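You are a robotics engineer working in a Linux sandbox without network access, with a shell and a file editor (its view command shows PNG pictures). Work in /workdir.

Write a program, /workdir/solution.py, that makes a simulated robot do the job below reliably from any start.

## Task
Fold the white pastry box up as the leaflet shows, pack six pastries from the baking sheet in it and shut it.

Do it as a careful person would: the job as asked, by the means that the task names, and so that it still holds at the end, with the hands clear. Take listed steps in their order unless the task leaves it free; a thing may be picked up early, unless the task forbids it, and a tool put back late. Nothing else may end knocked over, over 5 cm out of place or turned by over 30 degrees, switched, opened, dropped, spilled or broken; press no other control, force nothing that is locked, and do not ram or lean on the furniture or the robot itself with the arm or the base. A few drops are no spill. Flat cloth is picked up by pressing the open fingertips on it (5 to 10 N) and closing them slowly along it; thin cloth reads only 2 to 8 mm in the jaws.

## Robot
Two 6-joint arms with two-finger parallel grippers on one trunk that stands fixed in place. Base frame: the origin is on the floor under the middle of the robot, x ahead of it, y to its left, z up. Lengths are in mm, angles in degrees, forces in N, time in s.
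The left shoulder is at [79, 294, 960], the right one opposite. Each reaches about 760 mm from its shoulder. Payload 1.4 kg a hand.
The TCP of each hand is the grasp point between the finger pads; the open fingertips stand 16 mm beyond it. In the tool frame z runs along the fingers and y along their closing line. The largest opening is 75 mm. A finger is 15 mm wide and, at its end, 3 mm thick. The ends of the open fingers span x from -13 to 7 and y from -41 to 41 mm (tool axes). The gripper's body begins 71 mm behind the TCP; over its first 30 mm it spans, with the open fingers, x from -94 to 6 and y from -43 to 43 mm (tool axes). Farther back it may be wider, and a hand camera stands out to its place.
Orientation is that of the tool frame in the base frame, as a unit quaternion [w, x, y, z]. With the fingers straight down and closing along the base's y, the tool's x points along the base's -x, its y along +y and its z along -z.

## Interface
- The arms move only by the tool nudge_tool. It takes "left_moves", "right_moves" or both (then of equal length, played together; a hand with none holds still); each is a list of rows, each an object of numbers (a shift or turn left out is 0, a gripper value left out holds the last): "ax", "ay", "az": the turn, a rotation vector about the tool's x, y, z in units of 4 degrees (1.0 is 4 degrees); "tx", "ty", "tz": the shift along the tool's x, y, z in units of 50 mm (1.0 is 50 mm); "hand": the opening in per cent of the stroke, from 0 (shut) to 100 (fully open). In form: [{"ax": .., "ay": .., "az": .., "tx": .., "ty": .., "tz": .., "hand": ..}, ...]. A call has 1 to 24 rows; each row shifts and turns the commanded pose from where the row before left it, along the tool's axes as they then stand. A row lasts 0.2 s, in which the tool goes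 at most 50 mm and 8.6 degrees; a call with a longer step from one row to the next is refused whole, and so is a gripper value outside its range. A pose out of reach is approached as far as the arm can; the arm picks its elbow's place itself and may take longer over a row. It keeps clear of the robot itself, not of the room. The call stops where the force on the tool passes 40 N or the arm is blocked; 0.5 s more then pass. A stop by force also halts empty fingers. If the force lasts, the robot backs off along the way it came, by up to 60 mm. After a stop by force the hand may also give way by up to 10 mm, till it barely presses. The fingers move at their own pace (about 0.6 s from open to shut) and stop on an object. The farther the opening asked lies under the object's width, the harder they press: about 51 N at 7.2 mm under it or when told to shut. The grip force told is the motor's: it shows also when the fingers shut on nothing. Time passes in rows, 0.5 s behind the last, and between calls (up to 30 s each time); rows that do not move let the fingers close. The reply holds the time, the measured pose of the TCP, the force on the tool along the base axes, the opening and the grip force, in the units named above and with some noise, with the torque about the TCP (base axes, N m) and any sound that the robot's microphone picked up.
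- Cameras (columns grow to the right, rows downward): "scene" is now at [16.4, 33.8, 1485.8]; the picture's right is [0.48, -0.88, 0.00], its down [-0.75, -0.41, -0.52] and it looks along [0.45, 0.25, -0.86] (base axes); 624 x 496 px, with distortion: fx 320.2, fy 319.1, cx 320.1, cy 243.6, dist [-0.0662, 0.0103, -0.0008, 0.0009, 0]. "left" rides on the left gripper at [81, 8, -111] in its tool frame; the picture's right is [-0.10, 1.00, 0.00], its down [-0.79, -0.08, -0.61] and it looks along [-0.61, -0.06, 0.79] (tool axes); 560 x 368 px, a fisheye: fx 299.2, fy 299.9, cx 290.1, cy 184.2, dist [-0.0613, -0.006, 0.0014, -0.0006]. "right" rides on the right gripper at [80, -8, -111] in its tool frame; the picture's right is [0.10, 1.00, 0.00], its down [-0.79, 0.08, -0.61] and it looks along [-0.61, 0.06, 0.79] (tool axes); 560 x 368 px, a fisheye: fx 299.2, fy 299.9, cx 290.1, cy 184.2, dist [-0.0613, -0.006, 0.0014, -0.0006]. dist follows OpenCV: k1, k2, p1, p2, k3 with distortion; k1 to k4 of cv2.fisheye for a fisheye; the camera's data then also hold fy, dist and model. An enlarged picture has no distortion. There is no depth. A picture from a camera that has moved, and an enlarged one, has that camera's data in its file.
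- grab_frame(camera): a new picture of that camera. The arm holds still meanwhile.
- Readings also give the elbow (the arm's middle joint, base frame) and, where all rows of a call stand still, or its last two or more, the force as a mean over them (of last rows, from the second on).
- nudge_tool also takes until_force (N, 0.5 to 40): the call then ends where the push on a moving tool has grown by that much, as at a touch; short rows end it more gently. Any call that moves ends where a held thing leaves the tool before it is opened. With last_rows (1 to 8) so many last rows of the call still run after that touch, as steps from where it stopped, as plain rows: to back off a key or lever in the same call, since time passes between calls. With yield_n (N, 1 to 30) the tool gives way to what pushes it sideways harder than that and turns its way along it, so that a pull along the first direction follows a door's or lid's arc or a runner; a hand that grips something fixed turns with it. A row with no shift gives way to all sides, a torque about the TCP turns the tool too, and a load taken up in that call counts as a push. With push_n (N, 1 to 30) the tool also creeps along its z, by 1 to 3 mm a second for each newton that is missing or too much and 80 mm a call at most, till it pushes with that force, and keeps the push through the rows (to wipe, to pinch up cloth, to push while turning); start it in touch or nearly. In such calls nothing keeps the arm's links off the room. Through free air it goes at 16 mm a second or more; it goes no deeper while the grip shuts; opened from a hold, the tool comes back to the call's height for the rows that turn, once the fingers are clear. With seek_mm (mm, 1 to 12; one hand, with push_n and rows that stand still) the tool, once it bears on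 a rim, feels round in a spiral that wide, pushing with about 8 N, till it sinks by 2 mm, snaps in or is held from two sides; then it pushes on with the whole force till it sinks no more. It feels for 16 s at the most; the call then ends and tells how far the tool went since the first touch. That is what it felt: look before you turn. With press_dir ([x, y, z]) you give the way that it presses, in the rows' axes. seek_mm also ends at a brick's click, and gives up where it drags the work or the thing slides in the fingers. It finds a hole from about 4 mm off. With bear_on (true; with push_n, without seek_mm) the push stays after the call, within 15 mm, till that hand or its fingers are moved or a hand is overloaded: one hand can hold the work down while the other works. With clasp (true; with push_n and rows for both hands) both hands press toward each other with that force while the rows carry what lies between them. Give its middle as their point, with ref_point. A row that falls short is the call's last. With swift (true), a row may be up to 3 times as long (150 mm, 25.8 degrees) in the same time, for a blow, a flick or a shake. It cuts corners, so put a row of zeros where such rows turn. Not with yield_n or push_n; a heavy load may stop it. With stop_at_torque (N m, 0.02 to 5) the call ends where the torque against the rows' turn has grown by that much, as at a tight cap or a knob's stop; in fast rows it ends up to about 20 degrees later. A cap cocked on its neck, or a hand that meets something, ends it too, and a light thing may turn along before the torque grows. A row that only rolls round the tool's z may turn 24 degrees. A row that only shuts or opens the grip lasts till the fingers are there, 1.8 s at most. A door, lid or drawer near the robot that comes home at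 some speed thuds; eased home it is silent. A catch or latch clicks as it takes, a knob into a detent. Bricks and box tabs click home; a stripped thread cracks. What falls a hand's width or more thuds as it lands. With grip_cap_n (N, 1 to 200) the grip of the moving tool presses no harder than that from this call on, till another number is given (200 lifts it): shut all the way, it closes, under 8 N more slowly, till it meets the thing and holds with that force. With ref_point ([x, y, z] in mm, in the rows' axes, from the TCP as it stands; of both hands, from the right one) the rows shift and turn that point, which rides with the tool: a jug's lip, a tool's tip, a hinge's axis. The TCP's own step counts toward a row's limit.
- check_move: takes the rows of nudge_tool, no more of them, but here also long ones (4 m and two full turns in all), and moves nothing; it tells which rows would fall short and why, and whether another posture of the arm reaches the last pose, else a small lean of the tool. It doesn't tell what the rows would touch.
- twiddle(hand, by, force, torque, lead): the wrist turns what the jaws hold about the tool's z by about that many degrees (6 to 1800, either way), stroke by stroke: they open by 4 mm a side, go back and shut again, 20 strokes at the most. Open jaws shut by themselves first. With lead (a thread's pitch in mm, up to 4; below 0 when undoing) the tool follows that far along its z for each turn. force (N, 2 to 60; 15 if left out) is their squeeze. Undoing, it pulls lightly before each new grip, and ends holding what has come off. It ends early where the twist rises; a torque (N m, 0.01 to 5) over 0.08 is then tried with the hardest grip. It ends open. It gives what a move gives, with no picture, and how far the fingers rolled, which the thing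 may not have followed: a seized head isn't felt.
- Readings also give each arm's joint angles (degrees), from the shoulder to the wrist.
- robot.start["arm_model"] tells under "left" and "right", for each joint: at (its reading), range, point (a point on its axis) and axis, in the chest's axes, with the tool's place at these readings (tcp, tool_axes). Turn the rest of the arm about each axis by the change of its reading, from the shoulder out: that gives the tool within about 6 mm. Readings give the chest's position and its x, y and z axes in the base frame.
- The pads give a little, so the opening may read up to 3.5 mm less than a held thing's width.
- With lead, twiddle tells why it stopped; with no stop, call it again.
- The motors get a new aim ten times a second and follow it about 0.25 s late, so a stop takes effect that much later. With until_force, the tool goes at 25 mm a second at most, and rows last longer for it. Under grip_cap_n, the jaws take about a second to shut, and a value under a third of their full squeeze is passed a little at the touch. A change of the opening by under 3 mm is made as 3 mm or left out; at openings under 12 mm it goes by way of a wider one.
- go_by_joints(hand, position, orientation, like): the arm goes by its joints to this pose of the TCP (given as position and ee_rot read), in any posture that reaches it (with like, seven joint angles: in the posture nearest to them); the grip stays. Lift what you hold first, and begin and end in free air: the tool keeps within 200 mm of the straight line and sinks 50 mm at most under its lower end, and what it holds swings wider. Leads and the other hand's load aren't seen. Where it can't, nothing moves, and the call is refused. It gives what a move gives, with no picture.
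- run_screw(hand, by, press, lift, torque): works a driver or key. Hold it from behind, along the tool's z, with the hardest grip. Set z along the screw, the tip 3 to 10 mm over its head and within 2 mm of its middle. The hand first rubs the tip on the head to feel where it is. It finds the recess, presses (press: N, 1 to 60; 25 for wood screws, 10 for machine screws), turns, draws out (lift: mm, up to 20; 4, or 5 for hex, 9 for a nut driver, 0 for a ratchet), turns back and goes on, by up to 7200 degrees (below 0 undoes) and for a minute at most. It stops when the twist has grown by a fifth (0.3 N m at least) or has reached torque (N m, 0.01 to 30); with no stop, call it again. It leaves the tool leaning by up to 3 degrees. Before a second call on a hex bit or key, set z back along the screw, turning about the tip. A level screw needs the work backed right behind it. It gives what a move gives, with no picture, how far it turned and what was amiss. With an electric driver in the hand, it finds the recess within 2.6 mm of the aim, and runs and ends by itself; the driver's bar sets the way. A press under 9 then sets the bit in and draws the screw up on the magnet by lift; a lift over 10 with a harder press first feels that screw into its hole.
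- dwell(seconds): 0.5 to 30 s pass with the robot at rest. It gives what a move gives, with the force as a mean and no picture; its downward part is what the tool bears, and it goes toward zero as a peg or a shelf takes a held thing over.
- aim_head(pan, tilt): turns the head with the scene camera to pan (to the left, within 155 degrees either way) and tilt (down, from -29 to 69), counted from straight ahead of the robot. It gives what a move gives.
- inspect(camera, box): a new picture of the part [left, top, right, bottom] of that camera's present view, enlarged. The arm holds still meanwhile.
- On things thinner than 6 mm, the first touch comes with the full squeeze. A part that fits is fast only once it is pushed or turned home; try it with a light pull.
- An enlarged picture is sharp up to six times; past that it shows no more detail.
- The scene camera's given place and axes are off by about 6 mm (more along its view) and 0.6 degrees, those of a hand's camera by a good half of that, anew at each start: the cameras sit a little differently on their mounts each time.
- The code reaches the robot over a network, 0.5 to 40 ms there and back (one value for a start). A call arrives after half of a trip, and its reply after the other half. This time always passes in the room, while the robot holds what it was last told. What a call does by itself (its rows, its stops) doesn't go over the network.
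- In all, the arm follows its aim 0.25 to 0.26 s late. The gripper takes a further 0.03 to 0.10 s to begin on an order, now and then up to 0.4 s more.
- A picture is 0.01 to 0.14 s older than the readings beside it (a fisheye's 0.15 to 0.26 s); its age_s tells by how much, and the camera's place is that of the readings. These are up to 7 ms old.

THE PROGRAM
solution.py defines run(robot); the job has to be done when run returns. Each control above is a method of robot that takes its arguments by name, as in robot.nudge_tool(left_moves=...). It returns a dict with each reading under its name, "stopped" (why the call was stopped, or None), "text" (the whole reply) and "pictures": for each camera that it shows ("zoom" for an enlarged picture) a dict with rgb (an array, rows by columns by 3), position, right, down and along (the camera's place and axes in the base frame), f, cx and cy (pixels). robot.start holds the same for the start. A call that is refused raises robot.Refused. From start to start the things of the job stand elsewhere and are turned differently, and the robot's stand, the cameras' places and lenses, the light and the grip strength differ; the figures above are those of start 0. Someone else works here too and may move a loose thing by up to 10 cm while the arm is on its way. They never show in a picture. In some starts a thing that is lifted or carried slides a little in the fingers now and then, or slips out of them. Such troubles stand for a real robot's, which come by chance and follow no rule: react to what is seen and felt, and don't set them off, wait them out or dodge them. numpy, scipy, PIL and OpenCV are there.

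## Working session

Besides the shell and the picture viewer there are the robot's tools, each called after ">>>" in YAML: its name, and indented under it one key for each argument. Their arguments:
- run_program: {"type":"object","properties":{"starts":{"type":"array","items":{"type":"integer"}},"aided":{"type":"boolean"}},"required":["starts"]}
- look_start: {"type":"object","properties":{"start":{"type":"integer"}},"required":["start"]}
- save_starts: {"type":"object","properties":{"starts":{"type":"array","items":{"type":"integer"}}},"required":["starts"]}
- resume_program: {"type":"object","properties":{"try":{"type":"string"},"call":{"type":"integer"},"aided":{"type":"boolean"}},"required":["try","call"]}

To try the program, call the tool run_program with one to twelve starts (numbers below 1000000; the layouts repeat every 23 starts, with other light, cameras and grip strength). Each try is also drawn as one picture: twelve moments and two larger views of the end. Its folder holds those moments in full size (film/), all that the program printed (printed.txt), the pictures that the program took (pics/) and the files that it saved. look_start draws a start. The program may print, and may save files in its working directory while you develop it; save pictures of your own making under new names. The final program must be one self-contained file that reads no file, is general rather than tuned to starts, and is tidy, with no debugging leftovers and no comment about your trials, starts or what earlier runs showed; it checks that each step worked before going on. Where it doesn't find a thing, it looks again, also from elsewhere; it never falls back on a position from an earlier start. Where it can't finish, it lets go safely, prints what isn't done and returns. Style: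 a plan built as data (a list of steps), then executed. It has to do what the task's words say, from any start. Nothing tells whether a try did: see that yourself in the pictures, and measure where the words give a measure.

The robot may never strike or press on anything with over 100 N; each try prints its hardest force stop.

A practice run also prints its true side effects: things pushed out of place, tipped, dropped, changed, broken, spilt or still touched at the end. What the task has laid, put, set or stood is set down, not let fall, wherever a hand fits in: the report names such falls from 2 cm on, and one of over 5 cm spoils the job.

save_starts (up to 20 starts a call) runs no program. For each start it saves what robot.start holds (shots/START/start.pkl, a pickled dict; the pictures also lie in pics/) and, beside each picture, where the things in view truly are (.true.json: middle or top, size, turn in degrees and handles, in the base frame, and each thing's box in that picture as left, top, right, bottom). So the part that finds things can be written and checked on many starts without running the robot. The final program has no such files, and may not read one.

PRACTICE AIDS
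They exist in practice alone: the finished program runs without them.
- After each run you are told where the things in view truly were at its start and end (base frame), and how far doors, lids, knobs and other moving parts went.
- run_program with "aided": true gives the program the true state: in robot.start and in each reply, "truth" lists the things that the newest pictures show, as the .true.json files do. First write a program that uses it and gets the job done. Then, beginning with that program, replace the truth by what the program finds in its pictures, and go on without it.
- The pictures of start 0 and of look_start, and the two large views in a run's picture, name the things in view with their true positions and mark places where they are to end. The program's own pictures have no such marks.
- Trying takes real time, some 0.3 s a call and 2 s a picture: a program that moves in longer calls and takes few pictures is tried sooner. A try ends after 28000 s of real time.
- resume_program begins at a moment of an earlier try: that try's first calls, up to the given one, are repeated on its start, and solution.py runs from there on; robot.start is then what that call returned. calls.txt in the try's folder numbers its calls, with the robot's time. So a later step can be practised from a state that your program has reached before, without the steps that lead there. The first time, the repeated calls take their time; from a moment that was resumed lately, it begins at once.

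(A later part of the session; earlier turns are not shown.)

```bash
cd /workdir; cat src/c_box.py src/e_fold.py
```

```text
# ---------------------------------------------------------------- the blank

CARD = 2.8


@dataclass
class Panel:
    parent: str
    hinge: np.ndarray       # a point of the crease in the flat blank
    outward: np.ndarray     # from the crease into this panel
    outline: np.ndarray


def blank_panels():
    def mirrored(points):
        return [(-u, v) for u, v in points[::-1]]

    def add(name, parent, hinge, outward, outline):
        panels[name] = Panel(parent, vec(*hinge, CARD / 2), vec(*outward, 0), np.array(outline, float))

    def middle(name, parent, hinge, way, half):
        add(name, parent, (0, hinge), (0, way), half + mirrored(half))

    def pair(name, parent, hinge, outward, outline):
        add("right " + name, parent.format("right"), hinge, outward, outline)
        add("left " + name, parent.format("left"), (-hinge[0], hinge[1]), (-outward[0], outward[1]), mirrored(outline))

    panels = {}
    middle("base", None, 0, 0, [(101.5, -76.7), (101.5, 76.7)])
    pair("side", "base", (101.5, 0), (1, 0), [(101.5, -73.3), (144.6, -73.3), (144.6, 73.3), (101.5, 73.3)])
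    pair("front ear", "{} side", (124, -73.3), (0, -1),
         [(105.3, -73.3), (105.3, -128.5), (133.5, -128.5), (143, -109), (143, -73.3)])
    pair("back ear", "{} side", (124, 73.3), (0, 1), [(105.3, 73.3), (143, 73.3), (143, 104), (133, 123.6), (105.3, 123.6)])
    middle("front wall", "base", -76.7, -1, [(103, -119.7), (103, -76.7)])
    middle("wall top", "front wall", -119.7, -1, [(99.2, -126.6), (99.2, -119.7)])
    middle("inner wall", "wall top", -126.6, -1,
           [(38, -166.8), (40, -169.7), (71, -169.7), (73, -166.8), (96.3, -166.8), (99, -126.6)])
    middle("back wall", "base", 76.7, 1, [(101.7, 76.7), (101.7, 119.9)])
    middle("lid", "back wall", 119.9, 1, [(97.4, 119.9), (97.4, 263)])
    pair("lid wing", "lid", (97.3, 191), (1, 0),
         [(97.3, 126.3), (104, 129), (112, 135.5), (120, 144), (126.5, 153.5), (132.5, 164.5), (132.5, 243), (97.3, 256)])
    middle("lid flap", "lid", 263, 1, [(93, 263), (81, 298)])
    return panels


PANELS = blank_panels()
SLOTS = [np.array([(u - 18.5, -72.3), (u - 18.5, -67.4), (u + 18.5, -67.4), (u + 18.5, -72.3)]) for u in (-56.4, 56.4)]


def edge_samples(outline, step):
    """Points along a polygon's sides, with their normals to the right of the way round."""
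    points, normals = [], []
    for a, b in zip(outline, np.roll(outline, -1, axis=0)):
        length = np.linalg.norm(b - a)
        count = max(1, int(length / step)) if length >= 6 else 0
        for share in (np.arange(count) + 0.5) / max(count, 1):
            points.append(a + (b - a) * (1.5 + share * (length - 3)) / length)
            normals.append(vec(b[1] - a[1], a[0] - b[0]) / length)
    return np.reshape(points, (-1, 2)), np.reshape(normals, (-1, 2))


def within(outline, points):
    """Which of the points lie inside the polygon."""
    inside = np.zeros(points.shape[:-1], bool)
    x, y = points[..., 0], points[..., 1]
    for (ax, ay), (bx, by) in zip(outline, np.roll(outline, -1, axis=0)):
        if ay != by:
            inside ^= ((ay > y) != (by > y)) & (x < ax + (y - ay) * (bx - ax) / (by - ay))
    return inside


def cut_edges(name, step=5.0):
    """Samples of a panel's cut edges (not its creases), with outward normals, in the flat blank."""
    points, normals = edge_samples(PANELS[name].outline, step)
    free = ~np.any([within(panel.outline, points + normals) for panel in PANELS.values()], axis=0)
    parts = [(points[free], normals[free])] + [edge_samples(slot, step) for slot in SLOTS if name == "base"]
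    return tuple(np.vstack(column) for column in zip(*parts))


CUTS = {name: cut_edges(name) for name in PANELS}


def face_points(name, step=7.0):
    outline = PANELS[name].outline
    grid = np.stack(np.meshgrid(*map(np.arange, outline.min(0) + 1, outline.max(0), (step, step))), -1).reshape(-1, 2)
    points = np.vstack([grid[within(outline, grid)], edge_samples(outline, step)[0]])
    return np.column_stack([points, np.full(len(points), CARD / 2)])


FACES = {name: face_points(name) for name in PANELS}


@dataclass
class Crease:
    """A crease in the base frame; a panel at 0 degrees lies `out` from it and at 90 degrees `up`."""
    origin: np.ndarray
    out: np.ndarray
    up: np.ndarray

    @property
    def axis(self):
        return cross(self.out, self.up)

    def way(self, angle):
        return np.cos(np.radians(angle)) * self.out + np.sin(np.radians(angle)) * self.up

    def point(self, angle, radius):
        return self.origin + radius * self.way(angle)

    def slid(self, along):
        return replace(self, origin=self.origin + along * self.axis)


@dataclass
class Box:
    """Where the box lies and how far each crease is folded."""
    x: float
    y: float
    yaw: float
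    folds: dict = field(default_factory=dict)

    @property
    def axes(self):
        return turn(Z * self.yaw)

    def at(self, u, v=None, w=0.0):
        """A point of the box frame in the base frame."""
        local = u if v is None else vec(u, v, w)
        return local @ self.axes.T + vec(self.x, self.y, TABLE)

    def local(self, points):
        return (points - vec(self.x, self.y, TABLE)) @ self.axes

    def toward(self, other, share):
        return replace(self, x=self.x + (other.x - self.x) * share, y=self.y + (other.y - self.y) * share,
                       yaw=self.yaw + wrap(other.yaw - self.yaw) * share)

    def folded(self, changes):
        return replace(self, folds={**self.folds, **changes})

    def placement(self, name):
        """The turn and shift that take a panel from the flat blank to its place in the base frame."""
        panel = PANELS[name]
        if panel.parent is None:
            return self.axes, vec(self.x, self.y, TABLE)
        axes, shift = self.placement(panel.parent)
        fold = turn(cross(panel.outward, Z) * self.fold(name))
        return axes @ fold, shift + axes @ (panel.hinge - fold @ panel.hinge)

    def crease(self, name):
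        panel = PANELS[name]
        axes, shift = self.placement(panel.parent)
        return Crease(axes @ panel.hinge + shift, axes @ panel.outward, axes @ Z)

    def fold(self, name):
        return self.folds.get(name, 0.0)

    def on(self, name, points):
        """Points of a panel, given in the flat blank, in the base frame."""
        axes, shift = self.placement(name)
        return np.asarray(points, float) @ axes.T + shift

    def cloud(self, *left_out):
        """Points all over the panels that stand off the table."""
        points = np.vstack([self.on(name, FACES[name]) for name in PANELS if name not in left_out])
        return points[points[:, 2] > TABLE + 12]


def lifted(points, height):
    return np.column_stack([points, np.full(len(points), height)])


FLAT_POINTS = lifted(np.vstack([points for points, _ in CUTS.values()]), CARD)
FLAT_NORMALS = lifted(np.vstack([normals for _, normals in CUTS.values()]), 0.0)



# ---------------------------------------------------------------- moves of the hands

HOVER = TABLE + 110


def finger(side, gap):
    return TIP + Y * side * gap / 2


def above(aim, height=HOVER):
    return aim.shifted(Z * max(height - aim.point[2], 0), force=np.zeros(3))


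def park_aim(arm):
    return Aim(vec(290, arm.side * 520, TABLE + 200), downward(arm.side * 35, 15), STROKE)


@dataclass
class Grasp:
    """Where and how the fingers pinch a panel."""
    name: str
    length: float
    side: int
    along: float = 0.0
    slant: float = 0.0
    depth: float = 14.0

    def aim(self, box, fold, push=0.0):
        crease = box.crease(self.name).slid(self.along)
        inward = crease.axis * np.sin(np.radians(self.slant)) - crease.way(fold) * np.cos(np.radians(self.slant))
        return Aim(crease.point(fold, self.length), frame(inward, self.side * crease.way(fold + 90)), 0,
                   TIP - Z * self.depth, -Z * push)

    def pressing(self, box, fold, tilt, force):
        """The outer fingertip on the folded panel, with the hand turned back up to that tilt."""
        crease = box.crease(self.name).slid(self.along)
        gap = CARD + (self.depth + 4) * np.sin(np.radians(fold - 90 - tilt)) + (3 if fold - 90 > tilt else -CARD)
        point = crease.point(fold, self.length - self.depth) + crease.way(fold - 90) * CARD / 2
        return Aim(point, self.aim(box, 90 + tilt).axes, gap, finger(-self.side, gap), force * crease.way(180 + fold / 2))

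    def entry(self, box, fold):
        """The open fingers astride the edge of the panel as it now stands."""
        angle, crease = box.fold(self.name), box.crease(self.name).slid(self.along)
        aside = self.depth * np.tan(np.radians(fold - angle))
        return replace(self.aim(box, fold), point=crease.point(angle, self.length) + crease.way(fold + 90) * aside / 2, gap=22 + aside)


class Job:
    def __init__(self, body, eyes, box):
        self.body, self.eyes, self.box = body, eyes, box
        self.left, self.right = body.arms

    def look(self, tag=''):
        self.box = self.eyes.look(self.box, tag)
        return self.box

    def expect(self, name, angle):
        self.box = self.box.folded({name: angle})

    def rise(self, arm, height=HOVER):
        self.body.go(arm, above(arm.aim, height))

    def park(self, arm):
        self.body.travel({arm: park_aim(arm)})

    def hold_still(self, seconds):
        self.body.take(self.body.robot.dwell(seconds=seconds))

    def press(self, arm, aim):
        """Come down gently on the aim's point and take up its force."""
        free = replace(aim, force=np.zeros(3))
        self.body.go(arm, free.shifted(Z * 9))
        self.body.go(arm, free, aim, pace=6)

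    def unpress(self, arm, height=TABLE + 70):
        """Take the force off where the hand now is, then lift it."""
        here = replace(arm.aim, point=arm.pose(arm.aim.at)[0])
        self.body.go(arm, replace(here, force=np.zeros(3)).shifted(Z * 2), pace=15)
        self.rise(arm, height)

    def lever(self, crease, length, angle, to=90, most=40, force=17, stay=2):
        """Prise a panel up by its edge while the other fingertip holds the card down behind its crease."""
        arm, flat = self.left, angle < 5
        back = 8.5 if flat else min(40, STROKE - 7 - length * np.cos(np.radians(angle)))
        anchor = crease.origin - back * crease.out + Z * (CARD / 2)

        def reach(fold):
            edge = crease.point(fold, length) - anchor
            return np.hypot(edge @ crease.out, edge[2]), np.arctan2(edge[2], edge @ crease.out)

        span, rise = reach(angle)
        height = span * np.sin(rise + (np.arcsin(CARD / span) if flat else 0))
        stroke = [(np.degrees(rise - np.arcsin(height / span)), np.sqrt(span ** 2 - height ** 2))
                  for span, rise in map(reach, np.arange(angle, to + 1, 5))]
        stroke = [(lean, gap) for lean, gap in stroke if lean <= most]
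        wide = min(STROKE, stroke[0][1] + 9)

        def aim(side, lean, gap, spread, push):
            axes = turn(crease.axis * lean) @ frame(-Z, side * crease.out)
            return Aim(anchor + Z, axes, gap, finger(-side, spread), -push * Z)

        (first, opening), (last, _) = stroke[0], stroke[-1]
        side = arm.best([1, -1], lambda way: [aim(way, lean, wide, wide, force) for lean in (first - 1, last)])
        self.body.travel({arm: above(aim(side, first - 1, wide, wide, 0), TABLE + 70)})
        self.press(arm, aim(side, first - 1, wide, wide, force))
        self.body.go(arm, aim(side, first, opening - 9, opening, force), rest=2, grip_cap_n=15 if flat else 9)
        log('  lever', angle, 'back', back, 'gap', arm.gap, 'exp', vec(*stroke[0]), arm.miss())
        tight = opening - arm.gap + (6 if flat else 2.5)
        self.body.go(arm, *[aim(side, lean, gap - tight, gap, force) for lean, gap in stroke[1::2] + stroke[-1:]], pace=20)
        log('    gap', arm.gap, 'exp', vec(*stroke[-1]), arm.miss(), arm.push())
        self.look('  in')
        if stay:
            self.hold_still(stay)
        self.body.go(arm, aim(side, last, STROKE, STROKE, 0.6 * force), aim(side, last, STROKE, STROKE, 0), pace=15, rest=1)
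        self.rise(arm, TABLE + 70)

    def pinch(self, arm, entry, held=None, grip=25):
        """Go in along the fingers and shut them on the card."""
        self.body.go(arm, entry.shifted(-entry.axes[:, 2] * 30), entry, pace=20)
        self.body.go(arm, replace(entry, gap=0), rest=1, grip_cap_n=grip)
        self.body.go(arm, replace(held or entry, gap=0), rest=2, pace=8)
        log('  pinch', arm.gap, arm.miss(), arm.push())
        if not 1.2 < arm.gap < 6:
            raise Failed("the fingers missed the card")

    def take(self, name, length, then, folds=(35, 45, 55, 65, 75, 90), depth=14.0):
        """Pinch a panel by its edge so that the aims of then(grasp) are in reach."""
        arm, box, angle = self.left, self.box, self.box.fold(name)
        width = 80 if "wing" in name else 140

        def aims(option):
            grasp, fold = option
            entry = grasp.entry(box, fold)
            return [entry.shifted(-entry.axes[:, 2] * 30), entry, grasp.aim(box, fold)] + then(grasp)

        options = [(Grasp(name, length, side, along, slant, depth), max(fold, angle)) for fold in folds if fold <= angle + 38
                   for slant in (0, 20, -20, 35, -35) for along in (0, 0.3 * width, -0.3 * width) for side in (1, -1)]
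        grasp, fold = option = arm.best(options, aims)
        log('  take', option)
        over, entry, held = aims(option)[:3]
        self.body.travel({arm: above(over, TABLE + 70)})
        self.pinch(arm, entry, held)
        self.expect(name, fold)
        return grasp

    def swing(self, grasp, to, push=3):
        """Fold the pinched panel to that angle."""
        first = self.box.fold(grasp.name)
        self.body.go(self.left, *[grasp.aim(self.box, fold, push=push) for fold in np.linspace(first, to, 2 + int(abs(to - first) / 15))[1:]], pace=20)
        self.expect(grasp.name, to)

    def carry(self, grasp, poses):
        """Move the box over the table by the pinched panel."""
        aims, fold = [], self.box.fold(grasp.name)
        for pose in poses:
            steps = 1 + int(abs(wrap(pose.yaw - self.box.yaw)) / 10)
            aims += [grasp.aim(self.box.toward(pose, share), fold) for share in np.arange(1, steps + 1) / steps]
            self.box = self.box.toward(pose, 1)
        self.body.go(self.left, grasp.aim(self.box, fold) if not aims else aims[0], *aims[1:], pace=25)

    def drop(self, grasp):
        aim = grasp.aim(self.box, self.box.fold(grasp.name))
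        self.body.go(self.left, aim)
        self.body.go(self.left, *[replace(aim, gap=40)] * 3, aim.shifted(-aim.axes[:, 2] * 45, gap=40))

    def prise(self, name, hinge, edge, enough):
        """Lever a flat panel's edge up till it rests at that angle about the crease of the panel `hinge`."""
        for _ in range(6):
            box = self.look(name)
            crease = box.folded({PANELS[hinge].parent: 0}).crease(hinge)
            reach = box.on(name, edge) - crease.origin
            length, angle = np.hypot(reach @ crease.out, reach[2]), np.degrees(np.arctan2(reach[2], reach @ crease.out))
            if angle >= enough:
                return
            crease = crease.slid(-25 * np.sign(crease.axis @ (crease.origin - self.left.points[0])))
            self.lever(crease, length, angle, most=34 if angle < 5 else 40)
            self.expect(name, box.fold(name) + 14)

    def tip_up(self, name, stage, then, to=91, seconds=10, push=7):
        """Hold the box by a side and tip it onto its flat front or back wall, so that the table folds that wall."""
        arm, box, crease = self.left, self.box, stage.crease(name)

        def grasp(option):
            wall, slant, inside = option
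            way = np.sign(stage.crease(wall).axis @ crease.out)
            side = 1 if (Grasp(wall, 43.1, 1).aim(stage, 89).axes[:, 0] @ crease.out) < 0 else -1
            return Grasp(wall, 43.1, side, way * (76.7 - inside), way * slant, 25)

        def tipped(option, angle, force=push):
            return grasp(option).aim(stage, 89).turned(crease.origin, -crease.axis * angle, force=-Z * force)

        def aims(option):
            entry = replace(grasp(option).entry(box, 89), gap=26)
            return [entry.shifted(-entry.axes[:, 2] * 40), entry, grasp(option).aim(box, 89), grasp(option).aim(then, 89)] + [
                tipped(option, angle) for angle in np.linspace(0, to, 7)]

        option = arm.best([(wall, slant, 56) for slant in (38, 42, 34) for wall in ("left side", "right side")], aims)
        over, entry, held, last, *path = aims(option)
        log('  tip', option)
        self.body.travel({arm: above(over, TABLE + 90)})
        self.body.go(arm, over)
        self.pinch(arm, entry, held, grip=200)
        self.body.go(arm, tipped(option, 0, 0), pace=25)
        self.body.go(arm, *path, pace=14)
        self.hold_still(seconds)
        self.body.go(arm, *[tipped(option, angle, force) for angle, force in ((75, 5), (60, 3), (40, 0), (20, 0), (0, 0))], last, pace=14)
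        self.body.go(arm, *[replace(last, gap=30)] * 3, last.shifted(-last.axes[:, 2] * 40, gap=30))
        self.box = box.toward(then, 1)
        self.expect(name, 54)

    def hold(self, arm, spots, others, force=9, leans=(30, 40, 50)):
        """Press the box on the table with the shut fingers, clear of the other hand's aims."""
        def aims(option):
            spot, lean, swing, roll = option
            point = self.box.at(*spot, CARD)
            away = turn(Z * swing) @ unit((point - arm.points[0]) * vec(1, 1, 0))
            axes = frame(away * np.sin(np.radians(lean)) - Z * np.cos(np.radians(lean)), cross(Z, away)) @ turn(Z * roll)
            corners = TIP + np.array([(x, y, 0) for x in (-5, 6) for y in (-2.5, 2.5)])
            aim = Aim(point, axes, 0, corners[np.argmin(corners @ axes[2])], -Z * force)
            return [above(aim, TABLE + 70), aim]

        if arm.aim.force.any():
            if cKDTree(np.vstack([aim.hull() for aim in others])).query(arm.aim.hull())[0].min() > 35:
                return
            self.unpress(arm, TABLE + 70)
        options = [(spot, lean, swing, roll) for lean in leans for swing in (0, 25, -25, 70, -70)
                   for roll in (0, 180, 90, -90) for spot in spots]
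        option = arm.best(options, aims, others + [self.body.other(arm).aim], self.box.cloud())
        over, aim = aims(option)
        self.body.travel({arm: over})
        self.press(arm, aim)
        log('  hold', option, arm.miss(), 'F', arm.push())

    def twist(self, name, spot, to, seconds=8, push=0):
        """Pinch an ear from above, stand its side upright and roll the hand about its crease."""
        arm, angle = self.left, self.box.fold(name)
        upright = self.box.folded({PANELS[name].parent: 89})

        def aim(side, fold, gap=0, force=0):
            box = upright.folded({name: fold})
            return Aim(box.on(name, spot), frame(-Z, side * box.crease(name).way(fold + 90)), gap, TIP - vec(7, 0, 11), -Z * force)

        def arc(side, first, last):
            return [aim(side, fold, force=push) for fold in np.linspace(first, last, 2 + int(abs(last - first) / 14))]

        side = arm.best([1, -1], lambda way: [aim(way, angle).shifted(Z * 35)] + arc(way, angle, to)[::2] + [aim(way, to)])
        entry = replace(aim(side, angle, 26), point=self.box.on(name, spot))
        path = arm.swing_to(entry.shifted(Z * 35)) + arc(side, angle, to)
        self.hold(self.right, [(u, v) for v in (-140, -155) for u in (0, -45, 45, -80, 80)], path)
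        self.body.travel({arm: entry.shifted(Z * 35)})
        self.pinch(arm, entry, aim(side, angle))
        self.body.go(arm, *arc(side, angle, to), pace=20)
        log('  twisted', arm.miss(), arm.push(), turn_of(arm.pose()[1] @ arm.aim.axes.T))
        self.hold_still(seconds)
        self.look(' twisted')
        rest = 0.57 * to + 5
        self.body.go(arm, *arc(side, to, rest), aim(side, rest), pace=20)
        self.body.go(arm, *[aim(side, rest, 24)] * 3, aim(side, rest, 24).shifted(Z * 35))
        self.expect(name, 0.57 * to)

    def roll_over(self):
        """Push the inner wall over with one fingertip, then squeeze it against the front wall."""
        arm, box, rest = self.right, self.box, self.box.fold("front wall")
        crease = box.crease("front wall")
        stages = [(rest, 0, 0, 15, 0), (75, 3, 2, 15, 1.5), (88, 10, 8, 15, 3.5), (89, 25, 13, 17, 5), (90, 44, 13, 20, 6), (90, 62, 15, 23, 7.5),
                  (90, 80, 18, 23, 10), (90, 92, 26, 20, 12), (90, 94, 42, 16, 11), (90, 92, 62, 8, 6), (90, 90, 90, 0, 2)]

        def aim(option, front, top, inner, tilt, force):
            u, side, lean = option
            folded = box.folded({"front wall": front, "wall top": top, "inner wall": inner})
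            point, way = folded.on("inner wall", (u, -153, 0)), crease.way(front + top + inner + 90)
            axes = turn(-crease.axis * tilt) @ turn(box.axes[:, 1] * lean) @ frame(-Z, -side * crease.out)
            gap = 62 if top < 85 else (CARD / 2 + (crease.origin - point) @ crease.out) / np.cos(np.radians(tilt)) + 8 * (inner < 30)
            return Aim(point, axes, gap, finger(side, gap) + X * (6 if axes[2, 0] < 0 else -5), force * (way if top < 70 else -Z))

        def aims(option):
            path = [aim(option, *stage) for stage in stages]
            near = path[0].shifted(crease.out * 22)
            return [near.shifted(Z * 50), near] + path

        options = [(u, side, lean) for lean in (-20, -30, -40) for u in (0, -25, -55) for side in (1, -1)]
        option = arm.best(options, lambda option: aims(option)[::2],
                          things=box.cloud("front wall", "wall top", "inner wall", "left front ear", "right front ear"))
        log('  roll', option)
        path = aims(option)
        self.hold(self.left, [(u, 35) for u in (0, 30, -30)], path, 18, (12, 20))
        self.body.travel({arm: path[0]})
        self.body.go(arm, *path[1:3], pace=15, grip_cap_n=25)
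        gain = 1.0
        for stage, aim in zip(stages[1:], path[3:]):
            self.body.insist(arm, replace(aim, force=aim.force * gain), pace=8)
            log('  ', stage, 'gain', gain, 'miss', arm.miss() @ box.axes, 'F', arm.push() @ box.axes, 'gap', arm.gap, aim.gap)
            self.look(' roll')
            if aim.gap == 62:
                gain = np.clip(0.5 * gain + 0.5 * (arm.push() @ unit(aim.force)) / np.linalg.norm(aim.force), 0.6, 1.8)
        self.body.insist(arm, replace(arm.aim, gap=0), rest=3, grip_cap_n=200)
        self.look(' squeezed')
        log(arm.gap, arm.miss())
        base = replace(arm.aim.about(TIP), point=arm.pose()[0])
        for cap, push in ((25, 20), (14, 20), (200, 0)):
            self.body.insist(arm, replace(base, force=-Z * push), rest=3, grip_cap_n=cap, pace=12)
            log(cap, push, arm.gap, arm.miss(), arm.push(), self.body.reply['right_gripper_force'])
            self.look(' pushed')
        self.body.go(arm, *[replace(arm.aim.about(TIP * vec(1, 0, 1)), gap=30, force=np.zeros(3))] * 3)
        self.body.go(arm, arm.aim.shifted(-arm.aim.axes[:, 2] * 60))

    def crease_flap(self, name, force, seconds, held=False):
        """Pinch a flap of the raised lid, lay the lid on the table and press the flap flat on it."""
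        arm, box = self.left, self.box
        flat = box.folded({"back wall": 0, "lid": 0})

        def pressing(grasp):
            return [grasp.pressing(flat, fold, tilt, share * force)
                    for fold, tilt, share in ((148, 58, 0.6), (152, 44, 0.9), (163, 28, 1), (174, 12, 1))]

        def then(grasp):
            return [grasp.aim(flat, 60, 3), grasp.aim(flat, 105, 4)] + pressing(grasp)

        if held:
            self.clamp([aim for side in (1, -1) for aim in then(Grasp(name, 35.1, side, depth=12))], box.on("left side", FACES["left side"]))
        grasp = self.take(name, 35.1, then, (25, 36), 12)
        self.look(' taken')
        start = self.box.fold(name)
        self.body.go(arm, *[grasp.aim(box.folded({"back wall": box.fold("back wall") * (1 - share), "lid": 0}), start + (70 - start) * share, 4 * share)
                            for share in (0.33, 0.67, 1)], pace=20, grip_cap_n=200)
        self.box = flat.folded({name: 70})
        self.look(' laid')
        self.swing(grasp, 148, 5)
        self.look(' swung')
        for aim in pressing(grasp):
            self.body.insist(arm, aim, pace=14)
            log('   ', aim.gap, arm.gap, arm.miss() @ box.axes, arm.push() @ box.axes)
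            self.look(' press')
        self.hold_still(seconds)
        self.look(' held')
        up = grasp.pressing(flat, 174, 12, 0)
        self.body.go(arm, up.shifted(Z * 3), up.shifted(Z * 20 + flat.crease(name).out * 15), up.shifted(Z * 50 + flat.crease(name).out * 30), pace=14)
        self.rise(arm, TABLE + 130)
        self.box = box.folded({name: 98, "back wall": 22})

    def clamp(self, others, things):
        """Pinch the front wall with the right hand and press the box on the table."""
        arm, box = self.right, self.box

        def aims(option):
            u, side, lean = option
            axes = turn(box.axes[:, 1] * lean) @ frame(-Z, side * box.axes[:, 1])
            aim = Aim(box.at(u, -73.3, 28), axes, 32)
            return [aim.shifted(-axes[:, 2] * 45), aim]

        options = [(u, side, lean) for lean in (-25, -35, -45) for u in (-78, -60, -40) for side in (1, -1)]
        option = arm.best(options, aims, others, things)
        log('  clamp', option)
        over, aim = aims(option)
        self.body.travel({arm: above(over, TABLE + 100)})
        self.body.go(arm, over, aim, pace=20)
        self.body.go(arm, replace(aim, gap=0), rest=1, grip_cap_n=30)
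        self.body.go(arm, replace(aim, gap=0, force=-5 * Z), pace=10)

    def unclamp(self):
        free = replace(self.right.aim, gap=32, force=np.zeros(3))
        back = free.shifted(Z * 10 - free.axes[:, 2] * 25)
        self.body.go(self.right, free, free, free, back, back.shifted(Z * 20 - self.box.axes[:, 1] * 70))

    def shut(self):
        arm, box = self.left, self.box
        crease, rest = box.crease("back wall"), box.fold("back wall")
        stages = [(rest, 0, 20, 0), (70, 6, 20, 1), (84, 12, 20, 1.6), (89, 28, 20, 2), (90, 43, 20, 2.2), (90, 56, 20, 2.3),
                  (89, 66, 15, 2.4), (89, 75, 10, 2.5), (89, 83, 5, 3), (90, 90, 0, 12)]

        def aim(option, wall, lid, tilt, force):
            u, side, lean = option
            axes = turn(-crease.axis * tilt) @ turn(box.axes[:, 1] * lean) @ frame(-Z, side * crease.out)
            point = box.folded({"back wall": wall, "lid": lid}).on("lid", (u, 245, 0))
            return Aim(point, axes, 0, TIP - Y * side * 2.5, force * crease.way(wall + lid + (90 if lid < 50 else 105 if lid < 70 else 180 - lid)))

        def aims(option):
            path = [aim(option, *stage) for stage in stages]
            near = path[0].shifted(crease.out * 28)
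            return [near.shifted(Z * 25), near] + path

        option = arm.best([(u, side, lean) for lean in (0, -15) for u in (0, 35) for side in (1, -1)], lambda option: aims(option)[::2])
        log('  shut', option)
        path = aims(option)
        self.clamp(path[:8], np.vstack([box.folded({"back wall": 90, "lid": 58}).cloud(*set(PANELS) - {"lid", "lid flap", "left lid wing", "right lid wing"}),
                                                     box.on("left side", FACES["left side"])]))
        self.body.travel({arm: above(path[0], TABLE + 190)})
        self.body.go(arm, *path[:3], pace=20)
        for stage, aim in zip(stages[1:], path[3:]):
            self.body.insist(arm, aim, pace=12)
            log('  ', stage, 'miss', arm.miss() @ box.axes, 'F', arm.push() @ box.axes)
            self.look(' shut')
            if stage[1] == 56:
                self.unclamp()
        self.hold_still(10)
        self.look(' pressed')
        self.unpress(arm, TABLE + 150)
```

```bash
cd /workdir; cat src/d_see.py; for f in devlib xr xc x3 x4 fake off mont; do echo "#### $f"; cat dev/$f.py; done; cat dev/mk
```

```text
# ---------------------------------------------------------------- cameras

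@dataclass
class View:
    """A picture with its camera's place and axes (columns: right, down, along)."""
    lens: dict
    place: np.ndarray
    axes: np.ndarray
    hidden: np.ndarray = None       # pixels where the robot itself may show

    @classmethod
    def of(cls, picture):
        axes = np.column_stack([picture["right"], picture["down"], picture["along"]])
        return cls(picture, np.array(picture["position"], float), Rotation.from_matrix(axes).as_matrix())

    @property
    def rgb(self):
        return self.lens["rgb"]

    def moved(self, change):
        return replace(self, place=self.place + change[:3], axes=turn(change[3:]) @ self.axes)

    def pixels(self, points):
        lens, local = self.lens, (np.asarray(points, float) - self.place) @ self.axes
        depth = np.maximum(local[..., 2], 1.0)
        x, y = local[..., 0] / depth, local[..., 1] / depth
        if lens.get("model") == "fisheye":
            radius = np.maximum(np.hypot(local[..., 0], local[..., 1]), 1e-9)
            angle = np.minimum(np.arctan2(radius, local[..., 2]), 1.6)
            scale = angle * (1 + sum(k * angle ** (2 * i + 2) for i, k in enumerate(lens["dist"]))) / radius
            x, y = local[..., 0] * scale, local[..., 1] * scale
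        elif lens.get("model") == "radial":
            k1, k2, p1, p2, k3 = lens["dist"]
            square = x * x + y * y
            gain = 1 + k1 * square + k2 * square ** 2 + k3 * square ** 3
            x, y = (x * gain + 2 * p1 * x * y + p2 * (square + 2 * x * x),
                    y * gain + 2 * p2 * x * y + p1 * (square + 2 * y * y))
        return np.stack([lens["f"] * x + lens["cx"], lens.get("fy", lens["f"]) * y + lens["cy"]], -1)


def sample(image, pixels, outside=None):
    columns, rows = np.ascontiguousarray(np.moveaxis(pixels, -1, 0), np.float32)
    if outside is None:
        return cv2.remap(image, columns, rows, cv2.INTER_LINEAR, borderMode=cv2.BORDER_REPLICATE)
    return cv2.remap(image, columns, rows, cv2.INTER_NEAREST, borderValue=outside)


def hand_parts(gap):
    """Corners of convex pieces that enclose the gripper, in the tool frame."""
    finger = [(6, 0, 16), (-5, 0, 16), (6, 2.5, 16), (-5, 2.5, 16), (6, 0, -12), (6, 6, -12), (-28, 6, -12), (-28, 0, -12)]
    root = finger[4:] + [(6, 25, -55), (6, 0, -65), (-65, 25, -52), (-90, 25, -65), (-90, 0, -65), (6, 25, -65)]
    parts = [(np.array(part, float) + vec(0, gap / 2, 0)) * vec(1, side, 1) for side in (1, -1) for part in (finger, root)]
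    return parts + [np.array([(x, y, z) for x in (-94, 8) for y in (-45, 45) for z in (-64, -100)], float)]


def filled(corners):
    first, second = np.triu_indices(len(corners), 1)
    return np.vstack([corners] + [corners[first] * t + corners[second] * (1 - t) for t in (0.25, 0.5, 0.75)])


def paint(view, parts, grow):
    mask = np.zeros(view.rgb.shape[:2], np.uint8)
    for corners in parts:
        pixels = np.clip(view.pixels(filled(corners)), -4000, 4000)
        cv2.fillConvexPoly(mask, cv2.convexHull(pixels.round().astype(np.int32)), 1)
    return cv2.dilate(mask, np.ones((2 * grow + 1, 2 * grow + 1), np.uint8))


def picture_normals(view, points, normals, tangents):
    """Pixels of edge points, and the edges' normals there."""
    pixels = view.pixels(points)
    along = view.pixels(points + tangents) - pixels
    across = unit(np.stack([-along[:, 1], along[:, 0]], -1) + 1e-9)
    return pixels, across * np.sign(((view.pixels(points + normals) - pixels) * across).sum(1))[:, None]


def find_steps(image, hidden, pixels, across, reach):
    """How far along its normal each point's step from bright to dark lies, and whether there is one."""
    offsets = np.arange(-reach - 1, reach + 1.01, 0.5)
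    line = pixels[:, None] + offsets[None, :, None] * across[:, None]
    beside = np.stack([-across[:, 1], across[:, 0]], -1)[:, None]
    profile = sum(sample(image, line + k * beside) for k in (-1.5, 0, 1.5)) / 3
    blocked = sample(hidden, line, 1)[:, 2:-2] > 0
    drop = profile[:, :-4] - profile[:, 4:]
    clear = (drop / (profile[:, :-4] + profile[:, 4:] + 20) > 0.06) & ~blocked
    offsets, index = offsets[2:-2], np.arange(len(pixels))
    best = np.clip(np.argmax(drop * clear * np.exp(-0.5 * (offsets / reach) ** 2), 1), 1, len(offsets) - 2)
    before, peak, after = drop[index, best - 1], drop[index, best], drop[index, best + 1]
    fraction = np.clip((before - after) / (2 * np.minimum(before - 2 * peak + after, -1e-6)), -1, 1)
    return offsets[best] + 0.5 * fraction, clear[index, best] & ~blocked[:, len(offsets) // 2]


def fit_outline(view, place, spread, reaches):
    """Fit the flat blank's outline. place(values) gives the view and the box that the values stand for.

    Returns the values, their information matrix, and the numbers of matched and of found edge points.
    """
    image = cv2.GaussianBlur(view.rgb[..., 2].astype(np.float32), (0, 0), 0.6)
    values, prior = np.zeros(len(spread)), np.asarray(spread, float) ** -2

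    def project(trial):
        seen, box = place(trial)
        return seen.pixels(box.at(FLAT_POINTS))

    for reach in reaches:
        seen, box = place(values)
        normals = FLAT_NORMALS @ box.axes.T
        pixels, across = picture_normals(seen, box.at(FLAT_POINTS), normals, cross(Z, normals))
        offsets, found = find_steps(image, view.hidden, pixels, across, reach)
        slopes = np.stack([((project(values + 0.01 * e) - pixels) * across).sum(1) / 0.01 for e in np.eye(len(values))], 1)
        slopes, offsets, change = slopes[found], offsets[found], np.zeros(len(values))
        for scale in reach / vec(2, 4, 6, 8):
            weights = (1 + ((offsets - slopes @ change) / max(scale, 0.4)) ** 2) ** -1.5 / max(scale, 0.7) ** 2 / 3
            information = slopes.T @ (slopes * weights[:, None]) + np.diag(prior)
            change = np.linalg.solve(information, slopes.T @ (weights * offsets) - values * prior)
        values = values + change
    return values, information, int((np.abs(offsets - slopes @ change) < 1).sum()), int(found.sum())


def fit_view(view, box, spread, reaches=(28, 20, 14, 9, 5, 3, 2, 2)):
    """Where the camera must be for the flat blank to show as it does."""
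    change, *rest = fit_outline(view, lambda values: (view.moved(values), box), spread, reaches)
    return (view.moved(change), *rest)


@dataclass
class HandShot:
    """A hand camera's picture with what is needed to place it once the arm's errors are known."""
    arm: Arm
    angles: np.ndarray
    read: View

    def view(self, offset, mount):
        tcp, axes = self.arm.chain(self.angles + offset)[:2]
        place, frame = self.arm.camera
        return replace(self.read, place=tcp + axes @ (place + mount[:3]), axes=axes @ turn(mount[3:]) @ frame)


def hand_shot(body, arm):
    view = View.of(body.robot.grab_frame(camera=arm.name)["pictures"][arm.name])
    axes = view.axes @ arm.camera[1].T
    tcp = view.place - axes @ arm.camera[0]
    view.hidden = paint(view, [part @ axes.T + tcp for part in hand_parts(arm.gap)], 9)
    arm.note(tcp, axes, arm.q)
    return HandShot(arm, arm.true_angles() - arm.offset, view)


def fit_arms(arms, sightings, box, known):
    """Joint offsets and camera mounts from views of the blank that were fitted with the blank at `box`."""
    spread = np.r_[np.tile([1, 0.8, 0.8, 2, 1.5, 2, 3, 3, 3, 0.3, 0.3, 0.3], 2), 15, 15, 2]

    def split(values):
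        errors = {arm: (values[12 * i:12 * i + 6], values[12 * i + 6:12 * i + 12]) for i, arm in enumerate(arms)}
        return errors, Box(*(vec(box.x, box.y, box.yaw) + values[24:]))

    def misfit(values):
        errors, true_box = split(values)
        parts = [values / spread]
        for shot, fitted, root in sightings:
            view = shot.view(*errors[shot.arm])
            shift = box.at(true_box.local(view.place)) - fitted.place
            parts.append(root @ np.r_[shift, turn_of(box.axes @ true_box.axes.T @ view.axes @ fitted.axes.T)])
        return np.concatenate(parts)

    result = least_squares(misfit, known, x_scale=spread, loss="soft_l1", f_scale=2.0, max_nfev=12)
    errors, true_box = split(result.x)
    return result.x, errors, true_box, np.sqrt(np.mean(np.r_[0, result.fun[len(spread):]] ** 2))

#### devlib

# ---- development helpers
import pickle, os, json, time
DRY=os.getcwd()=='/tmp/dry'
np.set_printoptions(precision=1,suppress=True,linewidth=220)
def r1(x): return round(float(x),1) if isinstance(x,(float,np.floating)) else x
def log(*a):
    with open('log.txt','a') as f: f.write(' '.join(str(r1(x)) for x in a)+'\n')
class Counted:
    def __init__(s,robot,n=0): s._r=robot; s.n=n; s.start=robot.start; s.Refused=robot.Refused; s.truth={}; s.note(robot.start)
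    def note(s,r):
        s.fresh={}
        for t in r.get('truth') or []:
            n=t['name']; n=n[17:] if n.startswith('white pastry box ') else n
            s.truth[n]=t; s.fresh[n]=t
    def __getattr__(s,k):
        f=getattr(s._r,k)
        def g(**kw):
            s.n+=1; r=f(**kw)
            if r.get('pictures'): s.note(r)
            return r
        return g
    def __getstate__(s): return {}
    def __setstate__(s,d): pass
def true_box(robot):
    t=robot.truth['white pastry box']
    return Box(t['centre'][0],t['centre'][1],t['yaw'],{k:v['now'] for k,v in robot.truth.items() if 'now' in v})
def checkpoint(name,body,**things):
    r=body.robot; body.robot=None; rep=body.reply; body.reply=None
    d=dict(n=r.n,truth=r.truth,arms=[{k:(vars(v) if isinstance(v,Aim) else v) for k,v in vars(a).items()} for a in body.arms],things=things)
    pickle.dump(d,open(f'ck_{name}.pkl','wb')); body.robot=r; body.reply=rep; log('CHECKPOINT',name,'call',r.n)
def restore(path,robot):
    d=pickle.load(open(path,'rb')); body=Body.__new__(Body); arms=[]
    for v in d['arms']:
        a=Arm.__new__(Arm); vars(a).update(v); a.aim=Aim(**v['aim']); arms.append(a)
    body.left,body.right=arms; body.arms=tuple(arms); body.robot=Counted(robot,d['n']); body.robot.truth=d['truth']; body.reply=robot.start
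    return body,d['things']
def peek(body,point,half=60):
    "zoomed scene picture round a point, for the true state"
    u=body.scene.pixels(point); body.robot.inspect(camera='scene',box=[int(u[0]-half),int(u[1]-half*.8),int(u[0]+half),int(u[1]+half*.8)])
    f=body.robot.fresh; b=f.get('white pastry box')
    return {k:v['now'] for k,v in f.items() if abs(v.get('now',0))>0.4},(b['centre'],b['yaw'],b['tilt']) if b else None
def exact_box(things,folds):
    "pose from the true pivots"
    t=things['white pastry box']; v=vec(t['centre'][0],t['centre'][1],t['yaw'])
    def res(p):
        b=Box(*p,folds); r=[*(p-v)*vec(1,1,1)]
        for k,h in things.items():
            if k in PANELS and 'pivot' in h and PANELS[k].parent in('base',):
                c=b.crease(k); d=np.array(h['pivot'])-c.origin; r+=[d[0],d[1]]
        return r
    return Box(*least_squares(res,v).x,folds)
class Oracle:
    "the true state in the gauge of the calibration"
    def __init__(s,body,scene,calibrated,true): s.body=body; s.scene=scene; s.cal=calibrated; s.true=true; s.box=calibrated; s.n=0
    def look(s,prior,tag=''):
        if DRY: log('look',tag); return prior
        r=s.body.robot; seen={}
        for v,h in((60,115),(-110,55),(230,55)):
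            if v!=60 and not any(k not in seen for k,p in PANELS.items() if k!='base' and (p.outline[:,1].mean()<0)==(v<0)): continue
            if v!=60 and tag.startswith(' '): continue
            u=s.scene.pixels(prior.at(0,v,30)); r.inspect(camera='scene',box=[int(u[0]-h),int(u[1]-h*.8),int(u[0]+h),int(u[1]+h*.8)]); seen.update(r.fresh)
        folds={**prior.folds,**{k:v['now'] for k,v in seen.items() if 'now' in v and k in PANELS}}
        t=exact_box(seen if 'white pastry box' in seen else r.truth,folds); p=s.cal.at(s.true.local(vec(t.x,t.y,TABLE)))
        s.box=Box(p[0],p[1],t.yaw+s.cal.yaw-s.true.yaw,folds)
        if abs(wrap(s.box.yaw-prior.yaw))>120: s.box.yaw=wrap(s.box.yaw+180)
        short=lambda k:''.join(w[0] for w in k.split())
        log(f'[{r.n} {s.body.reply["time_s"]:.0f}s] {tag}:',vec(s.box.x,s.box.y,s.box.yaw),'tilt',r.truth['white pastry box']['tilt'],' '.join(f'{short(k)}{"" if k in seen else "?"}={v:.0f}' for k,v in folds.items() if abs(v)>1.5))
        return s.box
#### xr
def resume(path,robot):
    body,th=restore(path,robot)
    eyes=Oracle(body,View.of(th['scene']),Box(*th['box']),Box(*th.get('true',(400,192,-70))))
    return Job(body,eyes,Box(*th.get('now',th['box']),th.get('folds',{})))
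def save(name,job):
    e=job.eyes; p=lambda b:(b.x,b.y,b.yaw)
    checkpoint(name,job.body,scene=e.scene.lens,box=p(e.cal),true=p(e.true),now=p(job.box),folds=job.box.folds)
def move(job,goal,n='right side'):
    a=job.box.fold(n); g=job.take(n,43.1,lambda g:[g.aim(goal,89)],folds=(89,)); job.carry(g,[goal]); job.drop(g)
#### xc
def calibration_aims(arm,box,count=8):
    rng=np.random.default_rng(1); found=[]
    for _ in range(1500):
        seen=box.at(rng.uniform(-60,60),rng.uniform(-110,110),0); away=seen-arm.points[0]
        axes=downward(np.degrees(np.arctan2(away[1],away[0]))+rng.uniform(-75,75),rng.uniform(-20,30),rng.uniform(-50,50))
        along=axes@arm.camera[1][:,2]; camera=seen-along*rng.uniform(220,330)
        aim=Aim(camera+axes@(TIP-arm.camera[0]),axes,STROKE)
        hand=np.vstack(hand_parts(STROKE)+[arm.camera[0],vec(-44,0,-180)])@axes.T+aim.tcp()
        if hand[:,2].min()<TABLE+55 or hand[:,0].min()<210 or hand[:,0].max()>600 or along[2]>-.55: continue
        q=arm.angles_for(aim,None,12)
        if q is not None: found.append((aim,q[0]))
        if len(found)>=80: break
    Q=np.array([q for _,q in found]); pick=[int(np.argmin(np.linalg.norm(Q-Q.mean(0),axis=1)))]
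    while len(pick)<count: pick.append(int(np.argmax(np.min([np.linalg.norm(Q-Q[i],axis=1) for i in pick],axis=0))))
    order=[pick.pop(0)]
    while pick: order.append(pick.pop(int(np.argmin([np.abs(Q[i]-Q[order[-1]]).max() for i in pick]))))
    return [found[i][0] for i in order]
def calibrate(body,box):
    sightings=[]; known=np.zeros(27); true=box
    for arm in body.arms:
        aims=calibration_aims(arm,box)
        body.travel({arm:aims[0].shifted(Z*70)})
        for aim in aims:
            body.travel({arm:aim},rest=1); shot=hand_shot(body,arm)
            v=shot.view(arm.offset,arm.mount); v=replace(v,place=box.at(true.local(v.place)),axes=box.axes@true.axes.T@v.axes)
            fitted,info,good,n=fit_view(v,box,[10,10,10,3,3,3])
            if good>=100 and good>=.8*n:
                root=np.linalg.cholesky(np.linalg.inv(np.linalg.inv(info)+np.diag([.6]*3+[.15]*3)**2)).T
                sightings.append((shot,fitted,root))
            log(arm.name,good,n,fitted.place-v.place,turn_of(fitted.axes@v.axes.T),'miss',arm.miss())
        body.travel({arm:aims[0].shifted(Z*70)}); body.travel({arm:park_aim(arm)})
    known,errors,true,rms=fit_arms(body.arms,sightings,box,known)
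    for arm in body.arms:
        arm.offset,arm.mount=errors[arm]; arm.aim=Aim(*arm.pose(),arm.gap); log(arm.name,arm.offset,arm.mount)
    log('box',true,'rms',rms,'n',len(sightings))
    return true
#### x3
def run(robot):
    job=resume('/workdir/runs/034_start20/ck_A.pkl',robot); L=job.left; R=job.right
    job.box=job.box.folded({'right side':82,'right front ear':0,'right back ear':0})
    S=Box(400,290,-92); A=Box(395,250,-3); T=152
    n='right side'; g=job.take(n,43.1,lambda g:[g.aim(job.box.toward(S,.5),89),g.aim(S,89),g.aim(S,T,4)],folds=(89,))
    job.carry(g,[Box(390,260,-30),Box(400,290,-60),S]); job.swing(g,T,4); job.hold_still(10); job.look(' bent'); job.swing(g,90,2); job.drop(g); job.rise(L); job.look(' r')
    n='left side'; g=job.take(n,43.1,lambda g:[g.aim(job.box,T,4),g.aim(job.box,90),g.aim(job.box.toward(A,.5),90),g.aim(A,90)],folds=(89,))
    job.swing(g,T,4); job.hold_still(10); job.look(' bent'); job.swing(g,90,2); job.carry(g,[Box(400,290,-60),Box(390,260,-30),A]); job.drop(g); job.rise(L)
    job.look('sides'); save('sides',job)
    for n in('right back ear','right front ear','left back ear','left front ear'):
        job.look(' '+n); job.twist(n,(143 if 'right' in n else -143,104 if 'back' in n else -105,1.4),150,8,push=0)
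    job.rise(L); job.unpress(R); job.park(R); job.look('ears'); save('ears',job)
    job.tip_up('front wall',Box(420,300,0),Box(420,250,15)); job.rise(L); job.look('front'); save('front',job)
    job.roll_over(); job.unpress(L); job.park(R); job.hold_still(5); job.look('rolled'); save('rolled',job)
#### x4
def carry_by(job,name,goal,via=()):
    g=job.take(name,43.1,lambda g:[g.aim(p,89) for p in (*via,goal)],folds=(89,)); job.carry(g,[*via,goal]); job.drop(g); job.rise(job.left)
def run(robot):
    job=resume('/workdir/runs/042_start20/ck_rolled.pkl',robot); L=job.left; R=job.right
    carry_by(job,'left side',Box(420,270,-7)); job.look(' moved')
    job.tip_up('back wall',Box(420,270,-7),Box(420,260,-3),seconds=1); job.rise(L); job.look('back'); save('back',job)
    job.crease_flap('lid flap',18,4,True); job.unclamp(); job.park(R); job.look('flap'); save('flap',job)
    carry_by(job,'right side',Box(380,350,-90),[Box(400,300,-45)]); job.look('moved')
    job.crease_flap('right lid wing',13,2); job.look('wing')
    carry_by(job,'left side',Box(380,250,-90)); job.look('moved')
    job.crease_flap('left lid wing',13,2); job.look('wing'); save('wings',job)
    carry_by(job,'left side',Box(420,270,-7),[Box(400,280,-45)]); job.look('moved')
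    job.tip_up('back wall',Box(420,270,-7),Box(420,265,0)); job.rise(L); job.look('back'); save('open',job)
    job.shut(); job.look('shut'); job.hold_still(10); job.look('shut')
#### fake
import pickle,numpy as np,json,sys,os,time
from scipy.spatial.transform import Rotation as Ro
from scipy.spatial import cKDTree
import functools
@functools.lru_cache(200)
def _hp(gap):
    P=[]
    for z in np.arange(16,-72,-7.):
        x0=np.interp(-z,[-16,12,58,71],[-5,-28,-85,-90]); t=np.interp(-z,[-16,12,55],[2.5,6,25])
        P+=[(x,sd*(gap/2+y),z) for x in np.linspace(x0,6,7) for y in(0,t) for sd in(1,-1)]
    P+=[(x,y,z) for x in np.linspace(-94,6,8) for y in np.linspace(-45,45,7) for z in(-71,-90,-110,-135)]
    P+=[(-44+45*np.cos(a),45*np.sin(a),z) for a in np.arange(0,6.28,.4) for z in np.arange(-140,-300,-15.)]
    P+=[(88+x,y,-120+z) for x in(-18,0,18) for y in(-25,0,25) for z in(-18,0,18)]+[(x,0,-160+x/2.2) for x in range(0,80,10)]
    return np.array(P,float)
def hand_points(gap): return _hp(round(gap))
class Fake:
    "ideal kinematic robot, to try the rows offline"
    class Refused(Exception): pass
    def __init__(s,n,poses=None):
        s.start=pickle.load(open(f'/workdir/shots/{n}/start.pkl','rb')); s.calls=0; s.rows=0
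        s.start['truth']=json.load(open(f'/workdir/shots/{n}/pics/000_scene.true.json'))['things']
        s.r=dict(s.start,stopped=None,text=''); s.P={};s.M={}
        for h in('left','right'):
            w,x,y,z=s.r[h+'_ee_rot']; R=Ro.from_quat([x,y,z,w]).as_matrix(); p=np.array(s.r[h+'_position'],float); s.P[h]=[p,R]; c=s.start['pictures'][h]
            s.M[h]={k:R.T@(c[k]-(p if k=='position' else 0)) for k in('position','right','down','along')}
    def nudge_tool(s,**kw):
        s.calls+=1; n=0; track={}
        for h in('left','right'):
            p,R=s.P[h]; rows=kw.get(h+'_moves',[]); track[h]=[(p,R)]; n=max(n,len(rows)); assert len(rows)<=24
            for r in rows:
                t=np.array([r.get(k,0) for k in('tx','ty','tz')])*50.; a=np.array([r.get(k,0) for k in('ax','ay','az')])*4.
                assert np.linalg.norm(t)<=50 and np.linalg.norm(a)<=8.6,(t,a)
                p=p+R@t; R=R@Ro.from_rotvec(np.radians(a)).as_matrix()
                if 'hand' in r: s.r[h+'_finger_gap']=max(2.5,r['hand']*.75)
                track[h].append((p,R))
            s.P[h]=[p,R]; x,y,z,w=Ro.from_matrix(R).as_quat(); s.r[h+'_position']=p; s.r[h+'_ee_rot']=[w,x,y,z]
        worst=[1e9]*3
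        for i in range(1,n+1):
            pts={}
            for h in track:
                p,R=track[h][min(i,len(track[h])-1)]; pts[h]=hand_points(s.r[h+'_finger_gap'])@R.T+p; P=pts[h]; B=P[hand_points(0)[:,2]<-30]
                worst[1]=min(worst[1],B[:,2].min()-740); worst[2]=min(worst[2],np.maximum(P[:,0]-150,P[:,2]-895).min())
            worst[0]=min(worst[0],cKDTree(pts['left']).query(pts['right'])[0].min())
        if worst[0]<25 or worst[1]<8 or worst[2]<15:
            with open('log.txt','a') as f: f.write(f'  !! call {s.calls}: hands {worst[0]:.0f} table {worst[1]:.0f} plate {worst[2]:.0f}\n')
        s.rows+=n; s.r['time_s']+=.5+.2*n
        return dict(s.r,pictures={})
    def dwell(s,**k): return dict(s.r,pictures={})
    def aim_head(s,**k): return dict(s.r,pictures={})
    def grab_frame(s,camera):
        c=dict(s.start['pictures'][camera])
        if camera!='scene':
            p,R=s.P[camera]
            for k,v in s.M[camera].items(): c[k]=R@v+(p if k=='position' else 0)
        return dict(pictures={camera:c},truth=s.start['truth'],text='',stopped=None)
    def inspect(s,camera,box): return dict(pictures={'zoom':s.grab_frame(camera)['pictures'][camera]},truth=s.start['truth'],text='',stopped=None)
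if __name__=='__main__':
    os.makedirs('/tmp/dry',exist_ok=True); os.chdir('/tmp/dry'); open('log.txt','w')
    exec(open('/workdir/solution.py').read())
    def _read(self,reply):
        w,x,y,z=reply[self.name+'_ee_rot']; self.note(np.array(reply[self.name+'_position'],float),Rotation.from_quat([x,y,z,w]).as_matrix(),self.told if hasattr(self,'told') else np.array(reply[self.name+'_joint angles'],float)[JOINTS]); self.gap=float(reply[self.name+'_finger_gap'])
    Arm.read=_read
    _rf=Arm.row_for
    Arm.row_for=lambda self,q,torque,gap:_rf(self,q,torque*0,gap)
    f=Fake(int(sys.argv[1])); _restore=restore
    def restore(path,robot):
        b,th=_restore(path,robot)
        for a in b.arms: f.P[a.name]=list(a.chain(a.told)[:2])
        b.take(f.nudge_tool()); return b,th
    t=time.time(); run(f); print('dry ok',f.calls,'calls',f.rows,'rows',round(f.r['time_s']),'s; cpu',round(time.time()-t,1))
#### off
"offline: the program's parts with an ideal robot"
import sys,os,glob
sys.path.insert(0,'/workdir/dev')
from fake import Fake
os.makedirs('/tmp/dry',exist_ok=True); os.chdir('/tmp/dry')
for f in sorted(glob.glob('/workdir/src/[a-z]_*.py'))+['/workdir/dev/devlib.py']: exec(compile(open(f).read(),f,'exec'))
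def offline(n=20): return Body(Counted(Fake(n)))
#### mont
import sys,glob
from PIL import Image,ImageDraw
def mont(files,cols=3,out='/tmp/m.png',scale=1.0):
    ims=[Image.open(f).convert('RGB') for f in files]
    w=int(max(i.width for i in ims)*scale);h=int(max(i.height for i in ims)*scale)
    W=Image.new('RGB',(w*cols,h*((len(ims)+cols-1)//cols)))
    for k,(i,f) in enumerate(zip(ims,files)):
        i=i.resize((int(i.width*scale),int(i.height*scale)),Image.LANCZOS); ImageDraw.Draw(i).text((3,3),f.split('/')[-1],fill=(255,255,0))
        W.paste(i,(w*(k%cols),h*(k//cols)))
    W.save(out)
if __name__=='__main__':
    run=sorted(glob.glob('/workdir/runs/*'))[-1] if sys.argv[1]=='-' else glob.glob('/workdir/runs/%s*'%sys.argv[1])[0]
    cols=int(sys.argv[2]); scale=float(sys.argv[3]); files=[]
    for pat in sys.argv[4:]:
        files+=[f for f in sorted(glob.glob(run+'/pics/'+pat+'.png')) if '/000_' not in f or pat.startswith('000')] or sorted(glob.glob(run+'/'+pat+'.png'))
    mont(files,cols,scale=scale); print(run,len(files))
#!/bin/bash
cd /workdir; cat src/[a-z]_*.py dev/devlib.py $(for f in "$@"; do echo dev/$f; done) > solution.py; python3 -c "import ast,sys;exec(compile(open('solution.py').read(),'solution.py','exec'))" && echo built
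```

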